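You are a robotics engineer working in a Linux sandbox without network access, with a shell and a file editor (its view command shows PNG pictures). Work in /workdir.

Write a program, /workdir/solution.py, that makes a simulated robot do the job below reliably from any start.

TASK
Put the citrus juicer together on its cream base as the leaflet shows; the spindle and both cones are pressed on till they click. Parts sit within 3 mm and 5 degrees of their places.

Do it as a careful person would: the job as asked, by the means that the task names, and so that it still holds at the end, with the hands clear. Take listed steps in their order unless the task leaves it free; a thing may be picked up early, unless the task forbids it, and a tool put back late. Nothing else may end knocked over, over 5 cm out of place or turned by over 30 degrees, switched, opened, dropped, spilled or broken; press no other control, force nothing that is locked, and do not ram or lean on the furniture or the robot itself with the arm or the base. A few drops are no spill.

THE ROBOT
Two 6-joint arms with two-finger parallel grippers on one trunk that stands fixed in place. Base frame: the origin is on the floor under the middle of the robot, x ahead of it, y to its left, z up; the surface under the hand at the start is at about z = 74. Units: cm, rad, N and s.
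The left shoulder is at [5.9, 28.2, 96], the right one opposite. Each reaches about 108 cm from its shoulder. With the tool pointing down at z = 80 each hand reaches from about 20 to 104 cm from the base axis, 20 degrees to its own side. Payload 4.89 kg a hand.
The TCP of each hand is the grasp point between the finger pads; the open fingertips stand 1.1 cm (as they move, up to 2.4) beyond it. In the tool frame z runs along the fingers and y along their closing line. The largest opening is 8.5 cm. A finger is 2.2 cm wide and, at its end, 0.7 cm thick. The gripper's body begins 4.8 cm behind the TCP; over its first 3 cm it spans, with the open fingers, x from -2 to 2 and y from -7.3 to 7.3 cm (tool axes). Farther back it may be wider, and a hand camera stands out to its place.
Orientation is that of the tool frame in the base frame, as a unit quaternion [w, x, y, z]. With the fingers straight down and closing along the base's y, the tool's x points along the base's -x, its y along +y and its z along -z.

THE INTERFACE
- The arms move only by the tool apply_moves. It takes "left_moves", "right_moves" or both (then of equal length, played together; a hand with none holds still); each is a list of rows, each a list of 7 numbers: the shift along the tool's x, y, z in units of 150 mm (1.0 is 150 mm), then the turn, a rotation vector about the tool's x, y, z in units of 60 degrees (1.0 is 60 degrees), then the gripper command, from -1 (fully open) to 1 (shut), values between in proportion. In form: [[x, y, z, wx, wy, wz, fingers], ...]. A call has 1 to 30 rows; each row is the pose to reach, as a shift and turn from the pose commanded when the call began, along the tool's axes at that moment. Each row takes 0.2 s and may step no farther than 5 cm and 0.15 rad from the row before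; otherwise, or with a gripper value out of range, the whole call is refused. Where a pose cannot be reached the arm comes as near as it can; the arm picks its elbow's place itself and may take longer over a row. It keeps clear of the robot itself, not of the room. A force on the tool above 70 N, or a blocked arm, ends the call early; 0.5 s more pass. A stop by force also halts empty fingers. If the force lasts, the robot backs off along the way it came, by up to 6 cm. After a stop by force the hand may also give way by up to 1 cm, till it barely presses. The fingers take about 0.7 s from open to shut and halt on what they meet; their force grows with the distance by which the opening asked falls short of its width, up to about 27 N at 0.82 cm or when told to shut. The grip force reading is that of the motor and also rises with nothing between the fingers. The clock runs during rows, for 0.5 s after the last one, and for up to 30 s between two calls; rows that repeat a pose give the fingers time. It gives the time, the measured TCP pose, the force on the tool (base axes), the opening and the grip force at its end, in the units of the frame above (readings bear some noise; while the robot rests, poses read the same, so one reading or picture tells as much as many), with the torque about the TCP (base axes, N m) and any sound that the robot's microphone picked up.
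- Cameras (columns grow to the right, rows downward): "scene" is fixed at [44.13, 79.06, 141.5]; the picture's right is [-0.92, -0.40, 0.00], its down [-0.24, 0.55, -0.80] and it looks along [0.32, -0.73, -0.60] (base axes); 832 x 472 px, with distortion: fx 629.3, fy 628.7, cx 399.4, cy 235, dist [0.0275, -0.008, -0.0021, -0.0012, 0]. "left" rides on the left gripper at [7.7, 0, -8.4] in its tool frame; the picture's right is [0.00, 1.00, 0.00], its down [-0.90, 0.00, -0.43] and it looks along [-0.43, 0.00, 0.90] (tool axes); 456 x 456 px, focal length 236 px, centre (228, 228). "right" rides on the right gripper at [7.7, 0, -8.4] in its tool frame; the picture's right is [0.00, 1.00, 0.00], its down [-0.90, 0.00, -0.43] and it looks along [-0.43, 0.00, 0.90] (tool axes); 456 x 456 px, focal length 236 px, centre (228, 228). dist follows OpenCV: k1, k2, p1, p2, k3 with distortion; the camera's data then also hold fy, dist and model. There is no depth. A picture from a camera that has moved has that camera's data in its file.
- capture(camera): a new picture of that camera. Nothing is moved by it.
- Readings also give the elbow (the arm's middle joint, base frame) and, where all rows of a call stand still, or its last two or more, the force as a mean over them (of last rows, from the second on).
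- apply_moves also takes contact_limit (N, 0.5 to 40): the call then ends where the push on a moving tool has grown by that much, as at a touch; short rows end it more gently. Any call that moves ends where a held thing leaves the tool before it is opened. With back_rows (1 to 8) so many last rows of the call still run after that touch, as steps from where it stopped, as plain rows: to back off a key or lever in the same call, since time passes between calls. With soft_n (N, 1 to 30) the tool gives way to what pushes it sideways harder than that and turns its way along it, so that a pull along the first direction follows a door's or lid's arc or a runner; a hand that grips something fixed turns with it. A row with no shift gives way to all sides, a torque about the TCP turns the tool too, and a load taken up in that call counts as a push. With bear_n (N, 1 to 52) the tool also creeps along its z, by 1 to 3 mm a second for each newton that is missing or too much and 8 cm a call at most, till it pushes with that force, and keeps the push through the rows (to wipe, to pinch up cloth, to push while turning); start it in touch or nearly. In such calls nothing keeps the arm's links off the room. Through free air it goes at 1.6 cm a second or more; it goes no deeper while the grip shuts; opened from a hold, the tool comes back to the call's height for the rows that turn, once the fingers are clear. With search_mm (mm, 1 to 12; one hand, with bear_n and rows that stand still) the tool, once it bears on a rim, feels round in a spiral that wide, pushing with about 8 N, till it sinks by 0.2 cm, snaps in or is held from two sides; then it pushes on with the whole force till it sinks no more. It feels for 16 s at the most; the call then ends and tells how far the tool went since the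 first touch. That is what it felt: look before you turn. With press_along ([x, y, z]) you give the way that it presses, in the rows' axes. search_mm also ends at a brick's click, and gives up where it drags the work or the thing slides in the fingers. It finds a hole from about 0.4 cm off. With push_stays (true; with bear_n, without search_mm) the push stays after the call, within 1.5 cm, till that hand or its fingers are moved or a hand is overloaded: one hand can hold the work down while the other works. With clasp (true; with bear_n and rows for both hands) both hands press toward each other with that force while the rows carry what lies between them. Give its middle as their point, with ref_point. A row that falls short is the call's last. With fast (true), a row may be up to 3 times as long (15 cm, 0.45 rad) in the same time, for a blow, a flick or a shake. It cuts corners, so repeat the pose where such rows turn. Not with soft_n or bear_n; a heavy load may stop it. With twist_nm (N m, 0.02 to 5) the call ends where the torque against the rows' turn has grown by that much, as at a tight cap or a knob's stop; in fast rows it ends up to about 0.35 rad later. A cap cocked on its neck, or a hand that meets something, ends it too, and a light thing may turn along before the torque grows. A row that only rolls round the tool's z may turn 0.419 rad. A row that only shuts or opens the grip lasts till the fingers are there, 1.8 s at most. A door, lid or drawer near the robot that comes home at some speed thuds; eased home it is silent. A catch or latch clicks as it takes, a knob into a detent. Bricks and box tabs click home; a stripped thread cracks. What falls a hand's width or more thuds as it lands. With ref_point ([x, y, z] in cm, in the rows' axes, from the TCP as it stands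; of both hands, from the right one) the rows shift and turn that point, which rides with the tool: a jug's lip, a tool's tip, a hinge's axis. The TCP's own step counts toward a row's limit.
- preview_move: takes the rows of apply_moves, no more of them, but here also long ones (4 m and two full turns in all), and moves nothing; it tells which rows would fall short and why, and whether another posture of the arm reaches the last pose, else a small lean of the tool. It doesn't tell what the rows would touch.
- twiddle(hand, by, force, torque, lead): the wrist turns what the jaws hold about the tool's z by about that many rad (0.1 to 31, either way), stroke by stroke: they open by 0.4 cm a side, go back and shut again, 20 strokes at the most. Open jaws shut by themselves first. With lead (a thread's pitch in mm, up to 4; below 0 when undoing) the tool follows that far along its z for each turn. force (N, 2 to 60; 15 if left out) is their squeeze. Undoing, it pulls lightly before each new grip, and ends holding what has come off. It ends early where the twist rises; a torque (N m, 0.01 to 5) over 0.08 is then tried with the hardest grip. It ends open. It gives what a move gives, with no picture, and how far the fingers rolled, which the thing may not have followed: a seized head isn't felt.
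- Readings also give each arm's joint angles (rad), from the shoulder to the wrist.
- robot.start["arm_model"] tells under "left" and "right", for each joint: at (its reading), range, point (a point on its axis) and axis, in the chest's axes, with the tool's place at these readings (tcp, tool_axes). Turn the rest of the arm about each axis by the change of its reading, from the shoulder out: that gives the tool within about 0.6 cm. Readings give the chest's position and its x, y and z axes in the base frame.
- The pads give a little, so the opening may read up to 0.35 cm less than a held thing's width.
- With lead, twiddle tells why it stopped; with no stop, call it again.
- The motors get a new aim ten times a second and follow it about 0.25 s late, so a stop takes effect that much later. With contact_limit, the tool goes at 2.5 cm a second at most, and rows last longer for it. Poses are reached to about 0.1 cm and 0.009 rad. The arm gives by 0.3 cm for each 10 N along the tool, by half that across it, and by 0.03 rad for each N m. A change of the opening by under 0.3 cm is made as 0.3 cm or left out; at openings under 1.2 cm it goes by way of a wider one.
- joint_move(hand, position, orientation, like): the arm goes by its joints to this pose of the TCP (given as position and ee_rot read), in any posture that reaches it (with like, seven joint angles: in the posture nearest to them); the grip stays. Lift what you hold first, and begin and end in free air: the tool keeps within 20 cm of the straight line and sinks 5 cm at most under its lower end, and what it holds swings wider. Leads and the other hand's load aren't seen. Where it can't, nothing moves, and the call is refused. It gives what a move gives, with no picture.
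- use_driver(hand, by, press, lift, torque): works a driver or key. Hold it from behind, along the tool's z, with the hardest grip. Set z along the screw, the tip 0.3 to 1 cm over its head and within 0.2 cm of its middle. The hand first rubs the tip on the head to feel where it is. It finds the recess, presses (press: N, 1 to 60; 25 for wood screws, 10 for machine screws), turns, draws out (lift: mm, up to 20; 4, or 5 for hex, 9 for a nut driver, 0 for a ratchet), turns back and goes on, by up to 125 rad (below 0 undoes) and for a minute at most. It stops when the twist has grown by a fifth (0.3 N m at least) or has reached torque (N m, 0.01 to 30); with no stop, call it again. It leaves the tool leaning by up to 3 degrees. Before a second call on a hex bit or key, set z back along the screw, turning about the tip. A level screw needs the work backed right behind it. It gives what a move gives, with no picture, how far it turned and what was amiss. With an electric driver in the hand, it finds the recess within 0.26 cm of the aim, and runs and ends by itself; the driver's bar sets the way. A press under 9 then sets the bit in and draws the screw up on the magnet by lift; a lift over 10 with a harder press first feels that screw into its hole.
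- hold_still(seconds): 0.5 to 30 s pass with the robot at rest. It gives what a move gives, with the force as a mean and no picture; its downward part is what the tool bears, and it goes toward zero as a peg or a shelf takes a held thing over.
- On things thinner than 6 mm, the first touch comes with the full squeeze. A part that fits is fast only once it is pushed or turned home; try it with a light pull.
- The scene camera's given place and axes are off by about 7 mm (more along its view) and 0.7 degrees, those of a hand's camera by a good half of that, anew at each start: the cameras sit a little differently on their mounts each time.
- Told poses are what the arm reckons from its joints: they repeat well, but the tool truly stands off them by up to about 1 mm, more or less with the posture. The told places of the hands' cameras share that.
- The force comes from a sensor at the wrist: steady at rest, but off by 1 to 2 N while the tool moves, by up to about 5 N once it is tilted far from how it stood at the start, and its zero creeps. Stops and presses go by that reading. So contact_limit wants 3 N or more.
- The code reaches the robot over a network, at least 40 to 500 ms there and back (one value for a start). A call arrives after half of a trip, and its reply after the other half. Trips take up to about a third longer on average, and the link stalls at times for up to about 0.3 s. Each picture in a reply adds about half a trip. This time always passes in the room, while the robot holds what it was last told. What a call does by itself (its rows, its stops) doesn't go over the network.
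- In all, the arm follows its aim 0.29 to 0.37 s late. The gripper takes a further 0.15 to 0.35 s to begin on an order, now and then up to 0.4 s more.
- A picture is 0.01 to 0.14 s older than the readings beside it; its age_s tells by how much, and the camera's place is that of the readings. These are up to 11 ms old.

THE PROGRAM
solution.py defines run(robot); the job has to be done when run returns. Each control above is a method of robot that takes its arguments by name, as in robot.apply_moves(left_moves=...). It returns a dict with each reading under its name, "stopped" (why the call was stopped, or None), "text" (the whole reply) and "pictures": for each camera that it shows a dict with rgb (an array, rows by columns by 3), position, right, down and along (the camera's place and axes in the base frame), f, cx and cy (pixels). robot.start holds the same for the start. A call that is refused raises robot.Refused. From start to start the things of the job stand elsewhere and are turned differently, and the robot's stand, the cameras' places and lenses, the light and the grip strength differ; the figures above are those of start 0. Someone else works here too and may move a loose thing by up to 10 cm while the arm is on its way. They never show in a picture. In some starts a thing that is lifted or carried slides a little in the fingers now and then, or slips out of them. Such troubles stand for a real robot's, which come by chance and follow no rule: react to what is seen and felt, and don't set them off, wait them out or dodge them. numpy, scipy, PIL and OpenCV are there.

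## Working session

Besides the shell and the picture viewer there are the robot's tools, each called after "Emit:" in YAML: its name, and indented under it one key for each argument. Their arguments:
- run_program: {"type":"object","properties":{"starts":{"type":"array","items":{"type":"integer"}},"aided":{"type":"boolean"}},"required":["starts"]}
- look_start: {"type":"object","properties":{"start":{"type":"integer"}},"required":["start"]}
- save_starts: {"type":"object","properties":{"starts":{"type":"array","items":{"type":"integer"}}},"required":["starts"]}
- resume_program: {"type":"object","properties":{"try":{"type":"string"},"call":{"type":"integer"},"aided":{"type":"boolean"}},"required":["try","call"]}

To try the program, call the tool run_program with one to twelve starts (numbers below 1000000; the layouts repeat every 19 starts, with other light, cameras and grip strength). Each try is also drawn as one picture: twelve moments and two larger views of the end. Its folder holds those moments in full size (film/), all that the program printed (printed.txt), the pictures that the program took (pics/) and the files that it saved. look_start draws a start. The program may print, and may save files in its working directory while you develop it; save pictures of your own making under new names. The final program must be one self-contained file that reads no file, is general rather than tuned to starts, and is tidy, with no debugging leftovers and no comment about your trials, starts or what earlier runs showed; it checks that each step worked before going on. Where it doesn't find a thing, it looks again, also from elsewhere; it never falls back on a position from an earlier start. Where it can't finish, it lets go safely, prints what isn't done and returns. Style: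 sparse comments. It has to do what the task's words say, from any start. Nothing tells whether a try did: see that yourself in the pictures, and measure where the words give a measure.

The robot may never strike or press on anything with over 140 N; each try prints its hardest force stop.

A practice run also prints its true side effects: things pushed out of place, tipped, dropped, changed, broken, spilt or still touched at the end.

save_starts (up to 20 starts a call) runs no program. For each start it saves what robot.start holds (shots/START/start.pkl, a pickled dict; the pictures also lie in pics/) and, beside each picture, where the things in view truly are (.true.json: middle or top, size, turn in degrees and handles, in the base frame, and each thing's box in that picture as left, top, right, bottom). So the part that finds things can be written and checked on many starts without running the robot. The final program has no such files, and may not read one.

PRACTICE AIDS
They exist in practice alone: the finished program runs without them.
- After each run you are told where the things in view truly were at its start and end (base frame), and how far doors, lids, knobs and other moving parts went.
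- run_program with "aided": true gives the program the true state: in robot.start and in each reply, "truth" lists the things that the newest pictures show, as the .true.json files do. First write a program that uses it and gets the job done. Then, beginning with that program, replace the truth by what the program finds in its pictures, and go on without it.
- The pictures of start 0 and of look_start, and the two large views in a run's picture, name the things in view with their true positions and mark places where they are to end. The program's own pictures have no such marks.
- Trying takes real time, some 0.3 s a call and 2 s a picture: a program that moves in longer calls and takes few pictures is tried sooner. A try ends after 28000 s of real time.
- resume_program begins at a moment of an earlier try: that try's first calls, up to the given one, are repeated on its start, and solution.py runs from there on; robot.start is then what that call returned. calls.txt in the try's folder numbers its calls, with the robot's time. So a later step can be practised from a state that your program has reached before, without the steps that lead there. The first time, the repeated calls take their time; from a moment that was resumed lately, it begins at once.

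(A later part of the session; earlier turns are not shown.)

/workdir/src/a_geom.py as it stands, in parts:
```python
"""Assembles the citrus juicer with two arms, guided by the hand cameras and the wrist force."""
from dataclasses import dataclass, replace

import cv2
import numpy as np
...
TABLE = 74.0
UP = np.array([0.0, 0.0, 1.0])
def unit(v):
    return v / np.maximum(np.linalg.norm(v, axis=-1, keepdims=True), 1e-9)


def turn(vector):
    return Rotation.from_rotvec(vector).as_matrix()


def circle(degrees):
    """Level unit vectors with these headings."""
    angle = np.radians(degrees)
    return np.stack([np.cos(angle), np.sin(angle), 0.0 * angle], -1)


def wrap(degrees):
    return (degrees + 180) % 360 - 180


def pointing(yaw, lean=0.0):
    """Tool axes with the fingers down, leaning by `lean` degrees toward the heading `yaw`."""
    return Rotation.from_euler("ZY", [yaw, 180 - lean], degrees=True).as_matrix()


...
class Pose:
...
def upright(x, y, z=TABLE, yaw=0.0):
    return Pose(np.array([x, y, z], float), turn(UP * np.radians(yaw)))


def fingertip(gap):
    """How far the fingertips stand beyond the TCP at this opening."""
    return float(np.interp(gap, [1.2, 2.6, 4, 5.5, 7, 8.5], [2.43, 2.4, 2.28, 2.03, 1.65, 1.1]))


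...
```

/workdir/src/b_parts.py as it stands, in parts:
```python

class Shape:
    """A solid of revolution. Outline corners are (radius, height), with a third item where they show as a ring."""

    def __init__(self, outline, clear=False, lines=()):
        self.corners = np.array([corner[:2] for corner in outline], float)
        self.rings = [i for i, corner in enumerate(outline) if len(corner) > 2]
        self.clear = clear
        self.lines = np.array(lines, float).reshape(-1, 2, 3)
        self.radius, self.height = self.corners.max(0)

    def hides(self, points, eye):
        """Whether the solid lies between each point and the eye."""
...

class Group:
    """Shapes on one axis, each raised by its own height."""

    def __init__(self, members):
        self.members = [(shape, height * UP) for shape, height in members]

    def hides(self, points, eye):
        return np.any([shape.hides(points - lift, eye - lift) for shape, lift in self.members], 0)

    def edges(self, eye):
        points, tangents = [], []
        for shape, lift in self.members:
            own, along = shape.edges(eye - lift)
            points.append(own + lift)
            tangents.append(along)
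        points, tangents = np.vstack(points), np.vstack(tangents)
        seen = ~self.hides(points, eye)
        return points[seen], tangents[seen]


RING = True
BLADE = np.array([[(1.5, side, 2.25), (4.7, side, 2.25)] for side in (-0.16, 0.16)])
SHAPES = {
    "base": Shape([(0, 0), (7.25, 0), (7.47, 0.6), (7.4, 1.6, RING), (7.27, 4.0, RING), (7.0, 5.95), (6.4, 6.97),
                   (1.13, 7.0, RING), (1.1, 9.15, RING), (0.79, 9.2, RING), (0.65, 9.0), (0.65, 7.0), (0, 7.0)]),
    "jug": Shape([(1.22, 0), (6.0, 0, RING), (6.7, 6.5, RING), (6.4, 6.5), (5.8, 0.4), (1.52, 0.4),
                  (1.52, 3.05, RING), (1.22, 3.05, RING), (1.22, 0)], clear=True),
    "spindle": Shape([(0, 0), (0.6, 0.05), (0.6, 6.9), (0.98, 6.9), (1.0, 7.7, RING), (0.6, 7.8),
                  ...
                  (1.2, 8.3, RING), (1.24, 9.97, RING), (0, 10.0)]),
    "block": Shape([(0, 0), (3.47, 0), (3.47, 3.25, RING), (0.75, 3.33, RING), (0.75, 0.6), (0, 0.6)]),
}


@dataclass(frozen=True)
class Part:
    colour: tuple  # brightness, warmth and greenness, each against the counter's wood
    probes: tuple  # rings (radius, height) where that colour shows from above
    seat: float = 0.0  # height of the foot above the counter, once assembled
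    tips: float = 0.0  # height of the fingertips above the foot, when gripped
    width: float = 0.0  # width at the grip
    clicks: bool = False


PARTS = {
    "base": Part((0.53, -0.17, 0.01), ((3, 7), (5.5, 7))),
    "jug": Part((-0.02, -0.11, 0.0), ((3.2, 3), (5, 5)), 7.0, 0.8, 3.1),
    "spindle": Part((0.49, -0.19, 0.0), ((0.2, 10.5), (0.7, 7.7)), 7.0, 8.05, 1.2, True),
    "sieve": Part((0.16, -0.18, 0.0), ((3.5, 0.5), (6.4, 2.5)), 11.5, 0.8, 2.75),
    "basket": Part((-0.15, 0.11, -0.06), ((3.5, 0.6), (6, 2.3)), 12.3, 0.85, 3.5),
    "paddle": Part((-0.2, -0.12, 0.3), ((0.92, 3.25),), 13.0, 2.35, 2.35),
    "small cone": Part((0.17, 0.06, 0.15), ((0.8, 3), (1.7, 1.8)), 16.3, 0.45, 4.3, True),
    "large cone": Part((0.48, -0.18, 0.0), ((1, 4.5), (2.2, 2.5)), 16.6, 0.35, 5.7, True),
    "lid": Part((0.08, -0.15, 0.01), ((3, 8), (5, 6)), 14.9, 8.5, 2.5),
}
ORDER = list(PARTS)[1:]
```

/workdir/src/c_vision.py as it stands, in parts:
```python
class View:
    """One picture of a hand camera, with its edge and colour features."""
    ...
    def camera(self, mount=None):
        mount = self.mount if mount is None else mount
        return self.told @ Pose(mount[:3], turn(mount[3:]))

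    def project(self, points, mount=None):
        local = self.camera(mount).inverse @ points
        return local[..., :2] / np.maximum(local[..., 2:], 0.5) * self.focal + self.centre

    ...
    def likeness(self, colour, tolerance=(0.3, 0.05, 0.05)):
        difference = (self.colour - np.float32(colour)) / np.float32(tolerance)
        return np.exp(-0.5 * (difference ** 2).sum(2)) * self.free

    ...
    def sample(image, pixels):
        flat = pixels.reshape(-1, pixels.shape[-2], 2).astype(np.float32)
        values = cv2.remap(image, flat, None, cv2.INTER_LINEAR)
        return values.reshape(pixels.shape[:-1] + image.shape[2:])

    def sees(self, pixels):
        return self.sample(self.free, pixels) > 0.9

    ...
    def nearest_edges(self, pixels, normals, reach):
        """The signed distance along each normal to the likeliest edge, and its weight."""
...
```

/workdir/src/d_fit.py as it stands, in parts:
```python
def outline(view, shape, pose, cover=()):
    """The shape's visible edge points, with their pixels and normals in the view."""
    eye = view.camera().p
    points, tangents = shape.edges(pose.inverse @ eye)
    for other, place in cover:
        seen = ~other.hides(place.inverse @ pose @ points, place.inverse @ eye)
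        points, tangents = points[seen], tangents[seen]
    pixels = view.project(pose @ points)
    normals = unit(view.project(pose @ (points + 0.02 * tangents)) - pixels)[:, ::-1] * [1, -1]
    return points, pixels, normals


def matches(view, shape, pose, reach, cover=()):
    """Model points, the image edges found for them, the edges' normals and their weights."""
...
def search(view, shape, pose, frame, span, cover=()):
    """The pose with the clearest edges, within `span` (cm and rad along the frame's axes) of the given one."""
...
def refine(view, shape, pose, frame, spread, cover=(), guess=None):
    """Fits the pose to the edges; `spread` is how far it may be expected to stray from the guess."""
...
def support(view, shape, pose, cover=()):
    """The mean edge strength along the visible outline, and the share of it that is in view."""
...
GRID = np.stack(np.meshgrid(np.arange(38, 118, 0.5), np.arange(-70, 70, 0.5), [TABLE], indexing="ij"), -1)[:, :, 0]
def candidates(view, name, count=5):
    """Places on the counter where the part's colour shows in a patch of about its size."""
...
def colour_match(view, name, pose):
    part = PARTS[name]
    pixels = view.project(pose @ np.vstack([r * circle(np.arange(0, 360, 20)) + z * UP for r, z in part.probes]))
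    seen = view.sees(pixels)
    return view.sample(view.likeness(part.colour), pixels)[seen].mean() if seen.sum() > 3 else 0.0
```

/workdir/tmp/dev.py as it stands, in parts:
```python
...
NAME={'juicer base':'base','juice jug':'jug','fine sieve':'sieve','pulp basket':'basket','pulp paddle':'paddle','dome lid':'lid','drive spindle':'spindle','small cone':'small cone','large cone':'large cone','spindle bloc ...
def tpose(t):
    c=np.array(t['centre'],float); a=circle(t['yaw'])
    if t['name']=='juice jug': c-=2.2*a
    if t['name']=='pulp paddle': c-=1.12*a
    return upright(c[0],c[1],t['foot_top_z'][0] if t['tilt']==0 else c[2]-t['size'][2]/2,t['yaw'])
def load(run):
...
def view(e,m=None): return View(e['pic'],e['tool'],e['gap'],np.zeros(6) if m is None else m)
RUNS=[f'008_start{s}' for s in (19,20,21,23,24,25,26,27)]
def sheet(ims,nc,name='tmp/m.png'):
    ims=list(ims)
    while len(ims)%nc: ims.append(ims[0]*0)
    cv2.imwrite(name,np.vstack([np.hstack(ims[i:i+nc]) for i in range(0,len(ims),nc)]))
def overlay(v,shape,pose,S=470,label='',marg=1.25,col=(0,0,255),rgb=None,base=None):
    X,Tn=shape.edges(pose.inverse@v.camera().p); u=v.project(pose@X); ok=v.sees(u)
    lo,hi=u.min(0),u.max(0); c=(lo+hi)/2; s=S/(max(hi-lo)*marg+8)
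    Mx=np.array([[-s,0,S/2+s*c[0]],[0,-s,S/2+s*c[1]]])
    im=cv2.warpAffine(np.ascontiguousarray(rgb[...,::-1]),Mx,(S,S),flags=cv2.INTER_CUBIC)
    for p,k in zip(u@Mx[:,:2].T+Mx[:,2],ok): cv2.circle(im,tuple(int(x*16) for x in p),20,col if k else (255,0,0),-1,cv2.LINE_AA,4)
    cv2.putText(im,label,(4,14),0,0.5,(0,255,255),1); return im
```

View /workdir/start0/pics/000_scene.png

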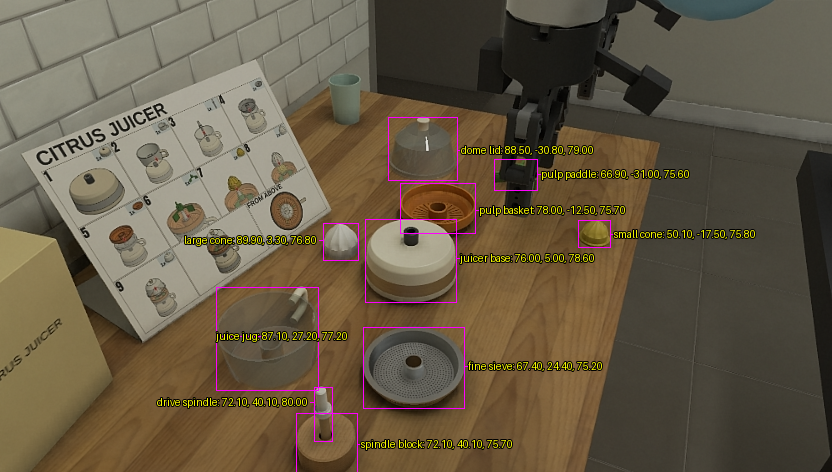

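View /workdir/tmp/leaf.png

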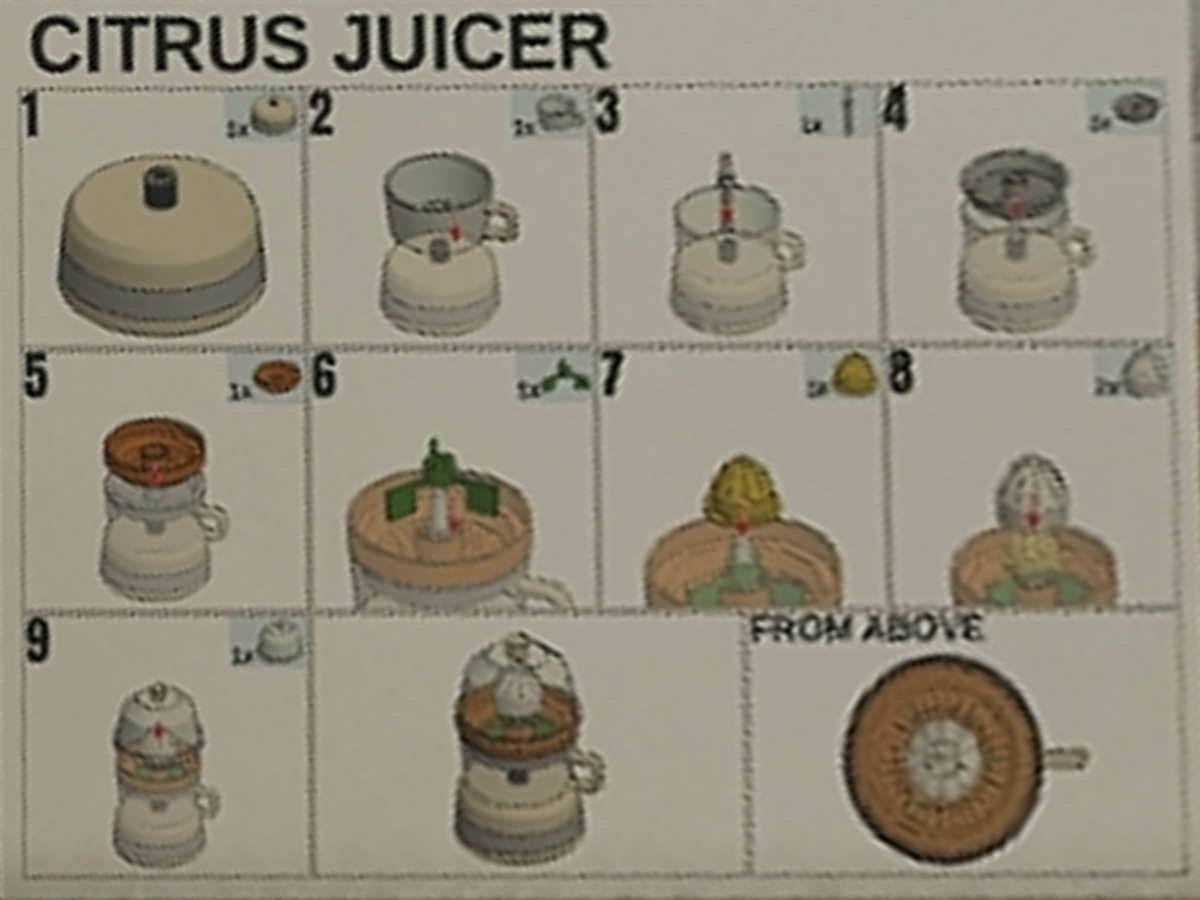

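```bash
cd /workdir; cat > tmp/lay.py <<'E'
exec(open('/workdir/tmp/dev.py').read())
import json
for s in range(19):
    T={}
    for f in glob.glob(f'shots/{s}/pics/*.true.json'):
        for t in json.load(open(f))['things']: T[t['name']]=t
    print(s,' '.join(f"{NAME[k][:3]}({tpose(t).p[0]:.0f},{tpose(t).p[1]:.0f}{','+str(int(t['yaw'])) if k in('juice jug','juicer base') else ''})" for k in NAME if k in T and k!='spindle block' for t in [T[k]]), [k for k in T if k not in NAME])
E
python3 tmp/lay.py
```

```text
0 bas(76,5,-90) jug(87,29,-86) sie(67,24) bas(78,-12) pad(68,-32) lid(88,-31) spi(72,40) sma(50,-18) lar(90,3) []
1 bas(76,12,-89) jug(91,40,82) sie(74,30) bas(60,-6) pad(72,-35) lid(91,-12) spi(59,37) sma(86,26) lar(93,9) []
2 bas(71,-4,-161) jug(88,36,74) sie(77,17) bas(55,-27) pad(76,-28) lid(91,-17) spi(63,20) sma(93,19) lar(91,-0) []
3 bas(81,10,-90) jug(92,39,4) sie(73,27) bas(78,-10) pad(70,-30) lid(98,-16) spi(78,41) sma(101,4) lar(95,24) []
4 bas(73,-5,-97) jug(89,36,176) sie(86,14) bas(78,-27) pad(71,-49) lid(96,-36) spi(66,16) sma(65,-20) lar(91,-6) []
5 bas(73,5,-87) jug(87,46,-85) sie(83,23) bas(71,-13) pad(66,-39) lid(89,-28) spi(65,34) sma(54,-20) lar(89,-1) []
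6 bas(72,-4,-91) jug(92,22,88) sie(75,17) bas(77,-22) pad(69,-41) lid(87,-46) spi(61,14) sma(91,-14) lar(93,-0) []
7 bas(62,0,87) jug(84,32,92) sie(67,17) bas(75,-17) pad(81,-34) lid(96,-32) spi(59,32) sma(82,8) lar(88,-1) []
8 bas(79,-2,-78) jug(96,20,80) sie(80,18) bas(69,-24) pad(79,-42) lid(96,-28) spi(66,29) sma(98,-14) lar(60,8) []
9 bas(80,10,-85) jug(94,44,100) sie(69,27) bas(81,-11) pad(65,-26) lid(90,-32) spi(70,42) sma(95,-2) lar(103,13) []
10 bas(72,-1,-88) jug(91,42,-134) sie(66,18) bas(73,-20) pad(95,-14) lid(91,-29) spi(68,31) sma(89,0) lar(79,22) []
11 bas(75,5,-89) jug(90,42,120) sie(68,25) bas(69,-12) pad(77,-29) lid(92,-24) spi(72,38) sma(96,5) lar(93,-3) []
12 bas(67,-6,-179) jug(87,23,98) sie(67,13) bas(69,-22) pad(62,-40) lid(79,-47) spi(60,26) sma(88,-7) lar(79,4) []
13 bas(76,0,-90) jug(90,38,162) sie(71,17) bas(64,-17) pad(79,-28) lid(97,-34) spi(66,31) sma(93,-7) lar(92,12) []
14 bas(70,5,-179) jug(88,41,102) sie(84,23) bas(66,-16) pad(63,-33) lid(91,-18) spi(62,27) sma(94,4) lar(85,-2) []
15 bas(70,-5,-84) jug(87,20,81) sie(70,12) bas(74,-24) pad(49,-34) lid(87,-45) spi(65,25) sma(87,-8) lar(53,9) []
16 bas(78,4,-87) jug(95,36,87) sie(70,24) bas(75,-16) pad(78,-35) lid(99,-24) spi(76,38) sma(92,2) lar(92,23) []
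17 bas(80,5,-93) jug(90,36,81) sie(80,22) bas(83,-15) pad(75,-36) lid(103,-33) spi(75,40) sma(66,-8) lar(62,4) []
18 bas(68,5,-91) jug(72,49,-4) sie(70,23) bas(60,-13) pad(54,-31) lid(80,-32) spi(57,31) sma(82,6) lar(88,18) []
```

```bash
cd /workdir; cat > tmp/han.py <<'E'
exec(open('/workdir/tmp/dev.py').read())
M=pickle.load(open('tmp/mounts.pkl','rb'))
ims=[]
for run in RUNS:
    L=load(run)
    for e in [e for e in L if e['tag']=='survey'][0:1]+[e for e in L if e['tag']=='juice jug high'][:1]:
        v=view(e,M[run,e['cam']]); P=tpose(e['T']['jug'])
        im=overlay(v,SHAPES['jug'],P,S=330,label=run[-2:]+e['tag'],marg=1.9,rgb=e['pic']['rgb'])
        ims.append(im)
        u=v.project(P@np.array([(r,0,5.9) for r in (7.5,8.5,9.5)]))
        print(run[-2:],v.sample(v.colour,u).round(2).tolist().__repr__()[:0],v.sample(v.colour,u).mean(0).round(2),v.sees(u).all())
sheet(ims,4)
for s in range(0,19,3):
    S=pickle.load(open(f'shots/{s}/start.pkl','rb')); print(S['chest position'],S['left_position'],S['right_position'])
print([k for k in S]); print({k:(v if k!='rgb' else 0) for k,v in S['pictures']['left'].items()}); print([(j['range']) for j in S['arm_model']['left']['joints']] if 'joints' in S['arm_model']['left'] else S['arm_model']['left'])
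E
python3 tmp/han.py
```

```text
19  [ 0.12 -0.07  0.01] True
19  [ 0.41 -0.1   0.02] True
20  [ 0.06 -0.04  0.01] True
20  [ 0.03 -0.06  0.02] True
21  [-0.06 -0.03  0.01] True
21  [ 0.   -0.06  0.02] True
23  [ 0.44 -0.15  0.01] True
23  [ 0.64 -0.16  0.01] True
24  [ 0.07 -0.07  0.  ] True
24  [ 0.29 -0.09  0.01] True
25  [-0.09 -0.02  0.01] True
25  [ 0.1  -0.07  0.03] True
26  [-0.12 -0.04  0.01] True
26  [ 0.   -0.07  0.01] True
27  [-0.07 -0.01 -0.  ] True
27  [-0.09 -0.01  0.01] True
[0.01, -0.01, 96.02] [54.22, 28.39, 110.69] [54.85, -11.67, 105.07]
[0.01, -0.01, 96.01] [60.73, 45.09, 103.66] [53.16, -17.75, 110.95]
[-0.01, 0.01, 96.02] [54.04, 14.9, 106.38] [58.28, -33.3, 108.03]
[0.0, -0.03, 96.01] [48.64, 27.84, 109.97] [62.7, -16.87, 107.78]
[-0.02, 0.01, 96.0] [51.25, 22.73, 106.92] [58.67, -25.81, 104.86]
[-0.01, 0.0, 95.99] [52.77, 18.91, 102.64] [66.78, -35.81, 103.13]
[0.0, -0.01, 96.01] [54.33, 31.96, 105.87] [53.42, -16.98, 106.13]
['stopped', 'text', 't', 'left_position', 'left_ee_rot', 'left_ft_force', 'left_moment', 'left_finger_gap', 'left_gripper_force', 'left_joint angles', 'left_elbow', 'right_position', 'right_ee_rot', 'right_ft_force', 'right_moment', 'right_finger_gap', 'right_gripper_force', 'right_joint angles', 'right_elbow', 'chest position', 'chest axes', 'pictures', 'arm_model']
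{'position': array([ 46.69,  31.94, 114.31]), 'right': array([ 9.0e-04,  1.0e+00, -1.8e-03]), 'down': array([ 9.016e-01, -1.000e-04,  4.327e-01]), 'along': array([ 0.4327, -0.0021, -0.9015]), 'f': 236.3, 'cx': 228.0, 'cy': 228.0, 'age_s': 0.08, 'rgb': 0}
{'at': [-0.07069, -0.0185, 0.0, 1.80607, 1.78809, 1.57027, -0.07156], 'range': [[-2.96706, 2.96706], [-1.65806, 1.95477], [0.0, 0.0], [0.03491, 2.86234], [-1.15192, 4.76475], [-2.96706, 2.96706], [-3.05433, 3.05433]], 'point': [[6.0, 42.0, 0.0], [6.97, 28.23, 0.0], [6.97, 28.23, 0.0], [5.26, 41.25, 42.49], [43.45, 43.95, 34.06], [44.35, 31.28, 34.06], [54.33, 31.98, 24.07]], 'axis': [[0.0, 0.0, -1.0], [-0.0706, 0.9975, 0.0], [0.0, 0.0, 0.0], [-0.0706, 0.9975, 0.0], [0.0706, -0.9975, 0.0], [0.9975, 0.0706, 0.0004], [-0.0005, 0.0005, 1.0]], 'slides': [False, False, False, False, False, False, False], 'tcp': [54.34, 31.97, 9.86], 'tool_axes': [[-1.0, 0.0009, -0.0005], [0.0009, 1.0, -0.0005], [0.0005, -0.0005, -1.0]]}
```

View /workdir/tmp/m.png

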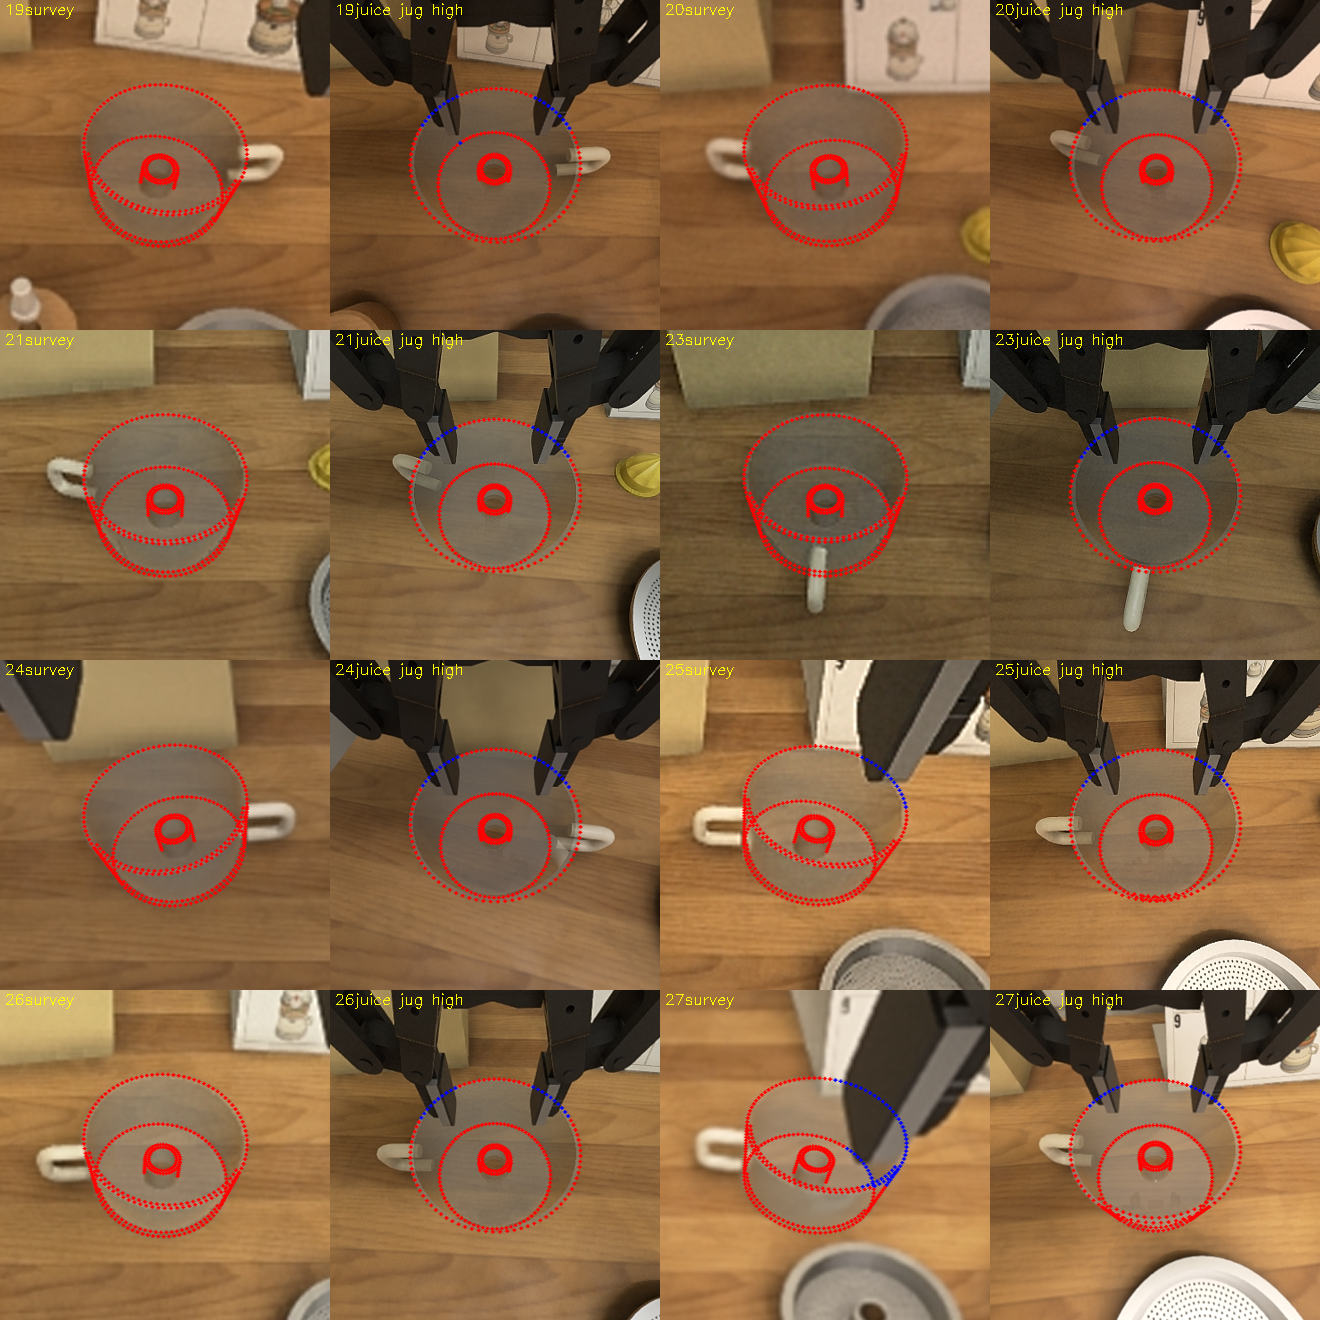

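```bash
cd /workdir; cat > tmp/han2.py <<'E'
exec(open('/workdir/tmp/dev.py').read())
M=pickle.load(open('tmp/mounts.pkl','rb'))
def handle_scores(v,P,bar):
    H=np.arange(0,360,2.)
    out,side=circle(H)[:,None],circle(H+90)[:,None]
    c=P.p+bar[:,:1]*out+bar[:,1:]*UP
    warm=[]
    for k in(-1.3,0,1.3):
        u=v.project(c+k*side); warm.append(np.where(v.sees(u),v.sample(v.colour,u)[...,1],np.nan))
    s=np.nan_to_num(np.clip(np.fmin(warm[0],warm[2])-warm[1],0,0.12)).mean(1)
    return H,s
for z in (4.9,5.2,5.5):
  bar=np.array([(8,z),(8.8,z),(9.6,z-0.2),(10.3,z-0.9)])
  out=[]
  for run in RUNS:
    L=load(run); o=[]
    for tags in(('survey',),('juice jug high',)):
        S=0
        for e in [e for e in L if e['tag'] in tags and e['cam']=='left'][:3 if tags[0]=='survey' else 1]:
            v=view(e,M[run,e['cam']]); P=tpose(e['T']['jug']); H,s=handle_scores(v,P,bar); S=S+s
        S=cv2.GaussianBlur(np.tile(S,3)[None],(0,0),1.5)[0,180:360]
        h=H[S.argmax()]; o.append(f"{wrap(h-e['T']['jug']['yaw']):.0f}({S.max():.2f}/{S[np.abs(wrap(H-h))>20].max():.2f})")
    out.append(' '.join(o))
  print(z,' | '.join(out))
E
python3 tmp/han2.py
cat > tmp/det2.py <<'E'
exec(open('/workdir/tmp/dev.py').read())
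M=pickle.load(open('tmp/mounts.pkl','rb'))
R=[]
for run in RUNS:
  for e in load(run):
    if e['tag'] not in('survey','juice jug high') and not(e['tag'].startswith('cal') and e['tool'].p[2]>95): continue
    v=view(e,M[run,e['cam']])
    for nm in PARTS:
        sh=SHAPES[nm] if nm!='spindle' else Group([(SHAPES['block'],0),(SHAPES['spindle'],0.6)])
        T=tpose(e['T'][nm]); T.p[2]=74
        vis=support(v,sh,T)[1]; got=False
        for c in candidates(v,nm):
            P=upright(*c); sp=2.0 if SHAPES[nm].radius>5 else 1.0
            P=search(v,sh,P,P,[sp,sp,0,0,0,np.pi/3*(nm=='paddle')])
            P=refine(v,sh,P,P,[1,1,0,0,0,0.3*(nm=='paddle')])
            s,share=support(v,sh,P); cm=colour_match(v,nm,P+[0,0,0.6*(nm=='spindle')])
            if share<0.5: continue
            _,_,_,w=matches(v,sh,P,1.5)
            pts,px,n=outline(v,sh,P); d,w=v.nearest_edges(px,n,2.5); k=v.sees(px)
            inl=np.mean((np.abs(d[k])<0.7)*np.minimum(1,w[k]*4))
            err=np.linalg.norm((P.p-T.p)[:2]); ok=err<1.0; got|=ok
            other=min(np.linalg.norm((P.p-tpose(e['T'][o]).p)[:2])-SHAPES[o].radius-SHAPES[nm].radius for o in PARTS if o!=nm)
            R.append((nm,ok,s,cm,inl,share,err,other,run,e['tag'],P.p))
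        if vis>0.7 and not got: R.append((nm,None,0,0,0,vis,0,0,run,e['tag'],T.p))
pickle.dump(R,open('tmp/det2.pkl','wb'))
np.set_printoptions(precision=2,suppress=True)
for nm in PARTS:
    a=np.array([r[2:8] for r in R if r[0]==nm and r[1]]); b=np.array([r[2:8] for r in R if r[0]==nm and r[1]==False and r[6]>3] or [[0]*6])
    print(nm,len(a),'miss',sum(r[0]==nm and r[1] is None for r in R),'edge',np.percentile(a[:,0],[0,10,50]),'col',np.percentile(a[:,1],[0,10,50]),'inl',np.percentile(a[:,2],[0,10,50]),'err',np.percentile(a[:,4],[50,90,100]),'| false',len(b),*b[np.argsort(-b[:,2])[:3]][:,[0,1,2,5]])
E
python3 tmp/det2.py
```

```text
4.9 0(0.14/0.02) 0(0.06/0.01) | 0(0.09/0.03) -94(0.06/0.06) | 0(0.11/0.02) 2(0.05/0.01) | 0(0.16/0.03) 0(0.08/0.01) | -1(0.10/0.02) -1(0.06/0.01) | 0(0.16/0.06) 0(0.05/0.02) | 2(0.12/0.01) 0(0.04/0.01) | 2(0.09/0.07) 0(0.04/0.02)
5.2 -2(0.14/0.02) 0(0.07/0.01) | 2(0.10/0.02) -94(0.08/0.07) | 2(0.12/0.02) 2(0.06/0.01) | 2(0.15/0.02) 0(0.08/0.01) | -1(0.10/0.03) -1(0.06/0.01) | 2(0.16/0.05) 2(0.05/0.02) | 2(0.14/0.01) 2(0.05/0.01) | 4(0.09/0.07) 2(0.05/0.01)
5.5 -2(0.15/0.02) -2(0.07/0.01) | 2(0.10/0.03) -94(0.08/0.07) | 2(0.10/0.02) 2(0.07/0.01) | 2(0.14/0.03) 0(0.08/0.01) | -3(0.11/0.02) -1(0.06/0.01) | 4(0.16/0.04) 2(0.06/0.02) | 4(0.14/0.01) 2(0.06/0.00) | 4(0.09/0.06) 2(0.05/0.01)
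base 68 miss 0 edge [0.66 0.7  0.74] col [0.73 0.79 0.89] inl [0.52 0.63 0.8 ] err [0.2  0.36 0.75] | false 320 [  0.33   0.25   0.56 -13.56] [  0.36   0.29   0.56 -13.57] [  0.34   0.29   0.54 -13.53]
jug 78 miss 1 edge [0.31 0.37 0.47] col [0.75 0.87 0.92] inl [0.36 0.56 0.68] err [0.16 0.47 0.84] | false 347 [  0.38   0.27   0.51 -12.95] [  0.43   0.38   0.5  -12.91] [ 0.2   0.64  0.43 -5.3 ]
spindle 25 miss 6 edge [0.56 0.59 0.61] col [0.53 0.68 0.82] inl [0.71 0.76 0.83] err [0.12 0.29 0.64] | false 397 [ 0.13  0.84  0.69 -4.74] [ 0.2   0.82  0.68 -4.2 ] [ 0.15  0.85  0.66 -2.72]
sieve 69 miss 1 edge [0.37 0.41 0.72] col [0.36 0.41 0.79] inl [0.35 0.43 0.78] err [0.18 0.93 1.  ] | false 355 [  0.5    0.52   0.52 -11.93] [  0.34   0.43   0.49 -12.91] [  0.31   0.53   0.48 -12.32]
basket 66 miss 0 edge [0.45 0.55 0.69] col [0.04 0.31 0.56] inl [0.33 0.44 0.69] err [0.2  0.63 0.96] | false 136 [0.16 0.33 0.53 6.64] [0.16 0.28 0.48 3.3 ] [0.2  0.38 0.48 3.35]
paddle 33 miss 0 edge [0.41 0.43 0.51] col [0.38 0.56 0.74] inl [0.32 0.43 0.58] err [0.31 0.63 0.99] | false 33 [0.26 0.25 0.5  9.99] [0.25 0.42 0.47 9.86] [0.29 0.34 0.46 9.22]
small cone 52 miss 2 edge [0.23 0.49 0.59] col [0.52 0.66 0.8 ] inl [0.36 0.48 0.84] err [0.21 0.53 0.84] | false 8 [ 0.27  0.2   0.54 25.02] [ 0.25  0.27  0.53 22.53] [ 0.23  0.25  0.48 22.25]
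large cone 50 miss 1 edge [0.63 0.78 0.8 ] col [0.79 0.81 0.88] inl [0.53 0.79 0.96] err [0.2  0.45 0.63] | false 364 [ 0.18  0.89  0.69 17.56] [ 0.27  0.71  0.67 -5.74] [ 0.29  0.72  0.67 -5.64]
lid 47 miss 4 edge [0.36 0.51 0.6 ] col [0.81 0.85 0.87] inl [0.31 0.37 0.64] err [0.36 0.75 0.98] | false 372 [  0.48   0.49   0.57 -13.27] [  0.48   0.56   0.54 -14.44] [  0.44   0.45   0.54 -13.25]
```

```bash
cd /workdir; python3 - <<'E'
import re
s=open('src/b_parts.py').read()
s=s.replace('''

class Shape:''','''

FACES = circle(np.arange(-90, 91, 15))[:, :2]


class Shape:''',1)
s=s.replace('''        self.radius, self.height = self.corners.max(0)
''','''        ends = self.lines.reshape(-1, 3)
        spokes = np.column_stack([np.hypot(ends[:, 0], ends[:, 1]), ends[:, 2]])
        self.hull = np.vstack([self.corners, spokes, spokes * [1, 0]])
        self.radius, self.height = self.hull.max(0)

    def distance(self, points):
        """How far each point is from the convex hull, at the least."""
        flat = np.stack([np.hypot(points[..., 0], points[..., 1]), points[..., 2]], -1)
        return (flat @ FACES.T - (self.hull @ FACES.T).max(0)).max(-1)

    def cloud(self):
        """Points spread over the rims and the underside."""
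        rims = [self.hull[i] for i in set((self.hull @ FACES[::2].T).argmax(0))]
        rims += [(r, 0) for r in np.arange(0, self.radius - 1.5, 2)]
        return np.vstack([r * circle(np.linspace(0, 360, int(2 + 3 * r), endpoint=False)) + z * UP for r, z in rims])
''')
a=s.index('class Group:'); b=s.index('RING = True')
s=s[:a]+'''class Group:
    """Shapes that are fitted as one, each with its pose in the group."""

    def __init__(self, members):
        self.members = members

    def edges(self, eye):
        points, tangents = [], []
        for shape, pose in self.members:
            own, along = shape.edges(pose.inverse @ eye)
            points.append(pose @ own)
            tangents.append(along @ pose.R.T)
        points, tangents = np.vstack(points), np.vstack(tangents)
        seen = ~hidden(points, eye, self.members)
        return points[seen], tangents[seen]


def hidden(points, eye, solids):
    covered = np.zeros(len(points), bool)
    for shape, pose in solids:
        covered |= shape.hides(pose.inverse @ points, pose.inverse @ eye)
    return covered


'''+s[b:]
s=s.replace('''(0.75, 0.6), (0, 0.6)]),
}
''','''(0.75, 0.6), (0, 0.6)]),
    "handle": Shape([(0, 1.2), (1.3, 1.2), (1.3, 6.0), (0, 6.0)], clear=True),
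}
HANDLE_BAR = np.array([(8.0, 5.0), (8.8, 5.0), (9.6, 4.8), (10.3, 4.1)])
IN_BLOCK = upright(0, 0, 0.6)
''')
a=s.index('@dataclass(frozen=True)')
s=s[:a]+'''@dataclass(frozen=True)
class Part:
    colour: tuple  # brightness, warmth and greenness, each against the counter's wood
    probes: tuple  # rings (radius, height) where that colour shows from above
    contrast: float  # least edge strength of a true outline
    seat: float = 0.0  # height of the foot above the counter, once assembled
    tips: float = 0.0  # height of the fingertips above the foot, when gripped
    width: float = 0.0  # width at the grip
    clicks: bool = False
    period: int = 0  # turn after which it looks the same again; 0 if it is round


PARTS = {
    "base": Part((0.53, -0.17, 0.01), ((3, 7), (5.5, 7)), 0.5),
    "jug": Part((-0.02, -0.11, 0.0), ((3.2, 3), (5, 5)), 0.26, 7.0, 0.8, 3.1, period=360),
    "spindle": Part((0.49, -0.19, 0.0), ((0.2, 10.5), (0.7, 7.7)), 0.4, 7.0, 8.05, 1.2, clicks=True),
    "sieve": Part((0.16, -0.18, 0.0), ((3.5, 0.5), (6.4, 2.5)), 0.45, 11.5, 0.8, 2.75),
    "basket": Part((-0.15, 0.11, -0.06), ((3.5, 0.6), (6, 2.3)), 0.4, 12.3, 0.85, 3.5),
    "paddle": Part((-0.2, -0.12, 0.3), ((0.92, 3.25),), 0.35, 13.0, 2.35, 2.35, period=120),
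    "small cone": Part((0.17, 0.06, 0.15), ((0.8, 3), (1.7, 1.8)), 0.4, 16.3, 0.45, 4.3, clicks=True),
    "large cone": Part((0.48, -0.18, 0.0), ((1, 4.5), (2.2, 2.5)), 0.52, 16.6, 0.35, 5.7, clicks=True),
    "lid": Part((0.08, -0.15, 0.01), ((3, 8), (5, 6)), 0.36, 14.9, 8.5, 2.5),
}
ORDER = list(PARTS)[1:]
LEAFLET_HEADING = -90
'''
open('src/b_parts.py','w').write(s)

s=open('src/d_fit.py').read()
s=s.replace('''    for other, place in cover:
        seen = ~other.hides(place.inverse @ pose @ points, place.inverse @ eye)
        points, tangents = points[seen], tangents[seen]
''','''    seen = ~hidden(pose @ points, eye, cover)
    points, tangents = points[seen], tangents[seen]
''')
open('src/d_fit.py','w').write(s)

s=open('src/a_geom.py').read()
s=s.replace("from dataclasses import dataclass, replace\n","from dataclasses import dataclass\nfrom itertools import product\n")
s=s.replace('''def pointing(''','''def heading(v):
    return np.degrees(np.arctan2(v[1], v[0]))


def level(v):
    return v * [1, 1, 0]


def pointing(''')
s+='''

def hand_balls(gap):
    """Balls (x, y, z, radius) that fill the gripper, its camera and the wrist, in the tool frame."""
    y, z = gap / 2, fingertip(gap)
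    finger = [(-0.6, y + 0.45, z - 0.55, 0.55), (0.6, y + 0.45, z - 0.55, 0.55), (0, y + 0.6, z - 1.8, 1.1),
              (0, y + 1.0, z - 3.3, 1.3), (0, y + 1.7, z - 5.3, 1.9), (0, 4.4 + 0.13 * gap, -7.5, 2.2)]
    body = [(0, 0, -7, 2.5), (-4.4, 0, -10.4, 2.3), (5.5, 0, -11.5, 1.8), (8.2, 0, -10.1, 2.8)]
    wrist = [(0, 0, -11, 4), (0, 0, -15, 4.2), (0, 0, -20, 5), (0, 0, -25, 6)]
    return np.vstack([finger, np.array(finger) * [1, -1, 1, 1], body, wrist])
'''
open('src/a_geom.py','w').write(s)
E
cat > src/e_find.py <<'E'


def track(view, name, guess, span, spread, cover=(), frame=None):
    """The part's pose near the guess, or None if the picture doesn't bear it out."""
    shape, frame = SHAPES[name], guess if frame is None else frame
    pose = refine(view, shape, search(view, shape, guess, frame, span, cover), frame, spread, cover, guess)
    return pose if support(view, shape, pose, cover)[0] > 0.8 * PARTS[name].contrast else None


def spot(views, name, others):
    """The likeliest pose of a part that stands on the counter, clear of the other solids, or None."""
    shape, part, foot = SHAPES[name], PARTS[name], upright(0, 0, 0)
    span, spin = 1.0 + (shape.radius > 5), float(len(shape.lines) > 0)
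    if name == "spindle":
        shape, foot = Group([(SHAPES["block"], foot), (shape, IN_BLOCK)]), IN_BLOCK
    best, found = 0, None
    for view in views:
        for place in candidates(view, name):
            pose = upright(*place)
            pose = search(view, shape, pose, pose, [span, span, 0, 0, 0, spin * np.pi / 3], others)
            pose = refine(view, shape, pose, pose, [1, 1, 0, 0, 0, spin * 0.3], others)
            strength, share = support(view, shape, pose, others)
            colour = colour_match(view, name, pose @ foot)
            if strength > part.contrast and share > 0.55 and colour > 0.2 and strength * colour * share > best:
                if not overlaps(name, pose @ foot, others):
                    best, found = strength * colour * share, pose @ foot
    return found


def overlaps(name, pose, others):
    points = pose @ SHAPES[name].cloud()
    return any(shape.distance(place.inverse @ points).min() < -1 for shape, place in others)


def handle_heading(views, jug):
    """The heading along which a pale bar stands out from the jug."""
    headings = np.arange(0, 360, 2.0)
    bar = jug.p + HANDLE_BAR[:, :1] * circle(headings)[:, None] + HANDLE_BAR[:, 1:] * UP
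    score = 0
    for view in views:
        pixels = view.project(bar + np.array([-1.3, 0, 1.3])[:, None, None, None] * circle(headings + 90)[:, None])
        left, middle, right = np.where(view.sees(pixels), view.sample(view.colour, pixels)[..., 1], np.nan)
        paler = np.nan_to_num(np.clip(np.fmin(left, right) - middle, 0, 0.1))
        score += paler.mean(1) + paler.min(1)
    return headings[np.argmax(score + np.roll(score, 1) + np.roll(score, -1))]


def calibrate(views, base):
    """The camera's mount error and the base's pose that together fit all these views, or None."""
    shape, guess = SHAPES["base"], base
    poses = []
    for view in views:
        pose = search(view, shape, base, base, [2, 2, 0.8, 0, 0, 0])
        poses.append(refine(view, shape, pose, pose, [1, 1, 1, 0.03, 0.03, 0]))

    def misfit(values):
        errors = [((view.project(guess.p + values[6:] + points, values[:6]) - found) * normals).sum(1) * weight
                  for view, (points, found, normals, weight) in zip(views, edges)]
        return np.concatenate(errors + [values / [1, 1, 1, 0.03, 0.03, 0.03, 3, 3, 0.05]])

    values = np.zeros(9)
    for reach in (2.0, 2.5, 2.0, 1.5, 1.5):
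        edges = [matches(view, shape, pose, reach) for view, pose in zip(views, poses)]
        values = least_squares(misfit, values, loss="cauchy", f_scale=0.5, x_scale="jac").x
        base = guess + values[6:]
        poses = [base] * len(views)
        for view in views:
            view.mount = values[:6]
    if all(support(view, shape, base)[0] > PARTS["base"].contrast for view in views):
        return values[:6], base
    return None
E
cat > src/f_arm.py <<'E'


class Mishap(Exception):
    """An attempt went wrong in a way that another attempt may mend."""


class Unfinished(Exception):
    """The job cannot go on."""


class Arm:
    REACH = 80.5
    TWIST = 160

    def __init__(self, robot, name):
        self.robot, self.name = robot, name
        self.side = 1 if name == "left" else -1
        self.shoulder = np.array([6.0, 42.0 * self.side, 96.0])
        self.rest = Pose(np.array([45.0, 52.0 * self.side, 106.0]), pointing(10 * self.side))
        self.mount = np.zeros(6)
        self.command = -1.0
        self.clicks = 0
        self.read(robot.start)

    def read(self, reply):
        w, x, y, z = reply[f"{self.name}_ee_rot"]
        self.pose = Pose(np.array(reply[f"{self.name}_position"], float), Rotation.from_quat([x, y, z, w]).as_matrix())
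        self.gap = reply[f"{self.name}_finger_gap"]
        self.force = np.array(reply[f"{self.name}_ft_force"], float)
        self.clicks += "snap" in reply["text"]

    def posture(self, pose):
        """The shoulder's heading, the arm's stretch and the last joint's angle at this pose."""
        x, _, z = pose.R.T
        wrist = pose.p - 24.2 * z - self.shoulder
        pan = heading(wrist) + self.side * np.degrees(np.arcsin(13.55 / max(np.hypot(*wrist[:2]), 14)))
        link = unit(np.cross(z, circle(pan + 90)))
        wrist -= 10 * link
        return pan, np.hypot(wrist @ circle(pan), wrist[2]), np.degrees(np.arctan2(np.cross(link, x) @ z, -link @ x))

    def reaches(self, pose):
        _, stretch, twist = self.posture(pose)
        return 25 < stretch < self.REACH and abs(twist) < self.TWIST

    def attitude(self, pose):
        """The tool's lean as a rotation vector, and its roll, counted so that it never passes the wrist's stop."""
        swing = unit(np.cross(-UP, pose.R[:, 2])) * np.arccos(np.clip(-pose.R[2, 2], -1, 1))
        pan = self.posture(pose)[0]
        return np.r_[swing, np.radians(pan + wrap(heading(-turn(-swing) @ pose.R[:, 0]) - pan))]

    def between(self, start, goal, step):
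        a, b = self.attitude(start), self.attitude(goal)
        angle = np.linalg.norm((b - a)[:3]) + abs(b[3] - a[3])
        count = int(max(np.linalg.norm(goal.p - start.p) / step, angle / 0.12)) + 1
        shares = np.arange(1, count + 1)[:, None] / count
        places, attitudes = start.p + shares * (goal.p - start.p), a + shares * (b - a)
        axes = turn(attitudes[:, :3]) @ turn(attitudes[:, 3:] * UP) @ pointing(0)
        return [Pose(p, R) for p, R in zip(places, axes)]

    def send(self, poses, **options):
        steps = [self.pose.inverse @ pose for pose in poses]
        rows = [np.r_[step.p / 15, Rotation.from_matrix(step.R).as_rotvec() * 3 / np.pi, self.command].tolist()
                for step in steps]
        reply = self.robot.apply_moves(**{f"{self.name}_moves": rows}, **options)
        self.read(reply)
        return reply["stopped"]

    def move(self, goal, step=4.0, **options):
        """Goes straight toward the goal and tells why it stopped early, if it did."""
        poses = self.between(self.pose, goal, step)
        for first in range(0, len(poses), 20):
            stopped = self.send(poses[first:first + 20], **options)
            if stopped:
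                return stopped
        return None

    def go(self, goal, step=4.0, **options):
        stopped = self.move(goal, step, **options)
        if stopped or np.linalg.norm(self.pose.p - goal.p) > 0.8:
            raise Mishap(stopped or "the arm fell short")

    def grip(self, gap):
        self.command = float(np.clip(1 - gap / 4.25, -1, 1))
        self.send([self.pose])

    def look(self):
        return View(self.robot.capture(camera=self.name)["pictures"][self.name], self.pose, self.gap, self.mount)

    def viewpoints(self):
        """Poses from which the camera takes in this arm's side of the counter."""
        return [Pose(np.array([x, y * self.side, z], float), pointing(yaw * self.side, lean))
                for x, y, z, yaw, lean in ((66, 36, 112, 0, 8), (84, 30, 108, 0, 15), (84, 10, 108, -20, 15),
                                           (60, 6, 112, 0, 0))]
E
cat > src/g_room.py <<'E'


class Room:
    """Where things stand, and ways for a hand that keep clear of them."""

    MARGIN = 1.5

    def __init__(self):
        self.poses = {}
        self.stack = ["base"]
        self.clutter = np.full(GRID.shape[:2], 50, np.float32)

    def solids(self, without=()):
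        solids = [(SHAPES[name], pose) for name, pose in self.poses.items() if name not in without]
        if "jug" in self.poses and "handle" not in without:
            solids += [(SHAPES["handle"], self.poses["jug"] @ upright(r, 0, 0)) for r in (7.8, 9.9)]
        return solids

    def stack_shape(self):
        base = self.poses["base"]
        return Group([(SHAPES[name], base.inverse @ self.poses[name]) for name in self.stack])

    def move_stack(self, base):
        shift = base.p - self.poses["base"].p
        for name in self.stack:
            self.poses[name] += shift

    def seat(self, name, yaw=0.0):
        x, y, z = self.poses["base"].p
        return upright(x, y, z + PARTS[name].seat, yaw)

    def stack_top(self):
        return max(self.poses[name].p[2] + SHAPES[name].height for name in self.stack)

    def map_clutter(self, views):
        """Marks the counter that never shows as wood: the leaflet and whatever else stands about."""
        cells = GRID.reshape(-1, 3)
        opaque = [(Shape([(0, 0), (shape.radius + 1, 0), (shape.radius + 1, shape.height + 1), (0, shape.height + 1)]),
                   pose) for shape, pose in self.solids()]
        seen, wood = np.zeros((2,) + GRID.shape[:2], bool)
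        for view in views:
            pixels = view.project(GRID)
            seen |= view.sees(pixels) & ~hidden(cells, view.camera().p, opaque).reshape(seen.shape)
            wood |= view.sample(view.likeness((0, 0, 0), (0.8, 0.045, 0.02)), pixels) > 0.4
        clutter = (seen & ~wood & (GRID[..., 0] > 65)).astype(np.uint8)
        clutter = cv2.morphologyEx(clutter, cv2.MORPH_OPEN, np.ones((9, 9), np.uint8))
        self.clutter = np.minimum(0.5 * cv2.distanceTransform(1 - clutter, cv2.DIST_L2, 5), 50)

    def clearance(self, poses, balls, without=()):
        """The least distance between these balls, carried through these poses, and anything on the counter."""
        points = np.array([pose @ balls[:, :3] for pose in poses])
        cells = np.clip((points - GRID[0, 0])[..., 1::-1] * 2, 0, np.array(GRID.shape[1::-1]) - 1)
        distance = np.maximum(View.sample(self.clutter, cells), points[..., 2] - TABLE - 28)
        for shape, pose in self.solids(without):
            distance = np.minimum(distance, shape.distance(pose.inverse @ points))
        return (distance - balls[:, 3]).min()

    def route(self, arm, goal, balls, without=()):
        """The lowest way to the goal that rises, crosses and sinks clear of everything."""
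        start = arm.pose

        def passable(way, margin):
            poses = [pose for a, b in zip(way, way[1:]) for pose in arm.between(a, b, 2.0)]
            return all(map(arm.reaches, poses[:-1])) and self.clearance(poses, balls, without) > margin

        def climbs(end, height):
            margin = min(self.MARGIN, self.clearance([end], balls, without) - 0.15)
            outward, inward = unit(level(end.p - self.poses["base"].p)), unit(level(arm.shoulder - end.p))
            for aside, back in product((0, 3, 6), (0, 6, 12)):
                way = [end, end + aside * outward, end + aside * outward + back * inward + (height - end.p[2]) * UP]
                if passable(way, margin):
                    yield way

        for height in np.arange(max(start.p[2], goal.p[2]), 122, 2.5):
            for up, down in product(list(climbs(start, height))[:3], list(climbs(goal, height))[:3]):
                if passable([up[-1], down[-1]], self.MARGIN - 0.2):
                    return up[1:] + down[::-1]
        raise Mishap("no clear way")
E
```

```text
(no output)
```

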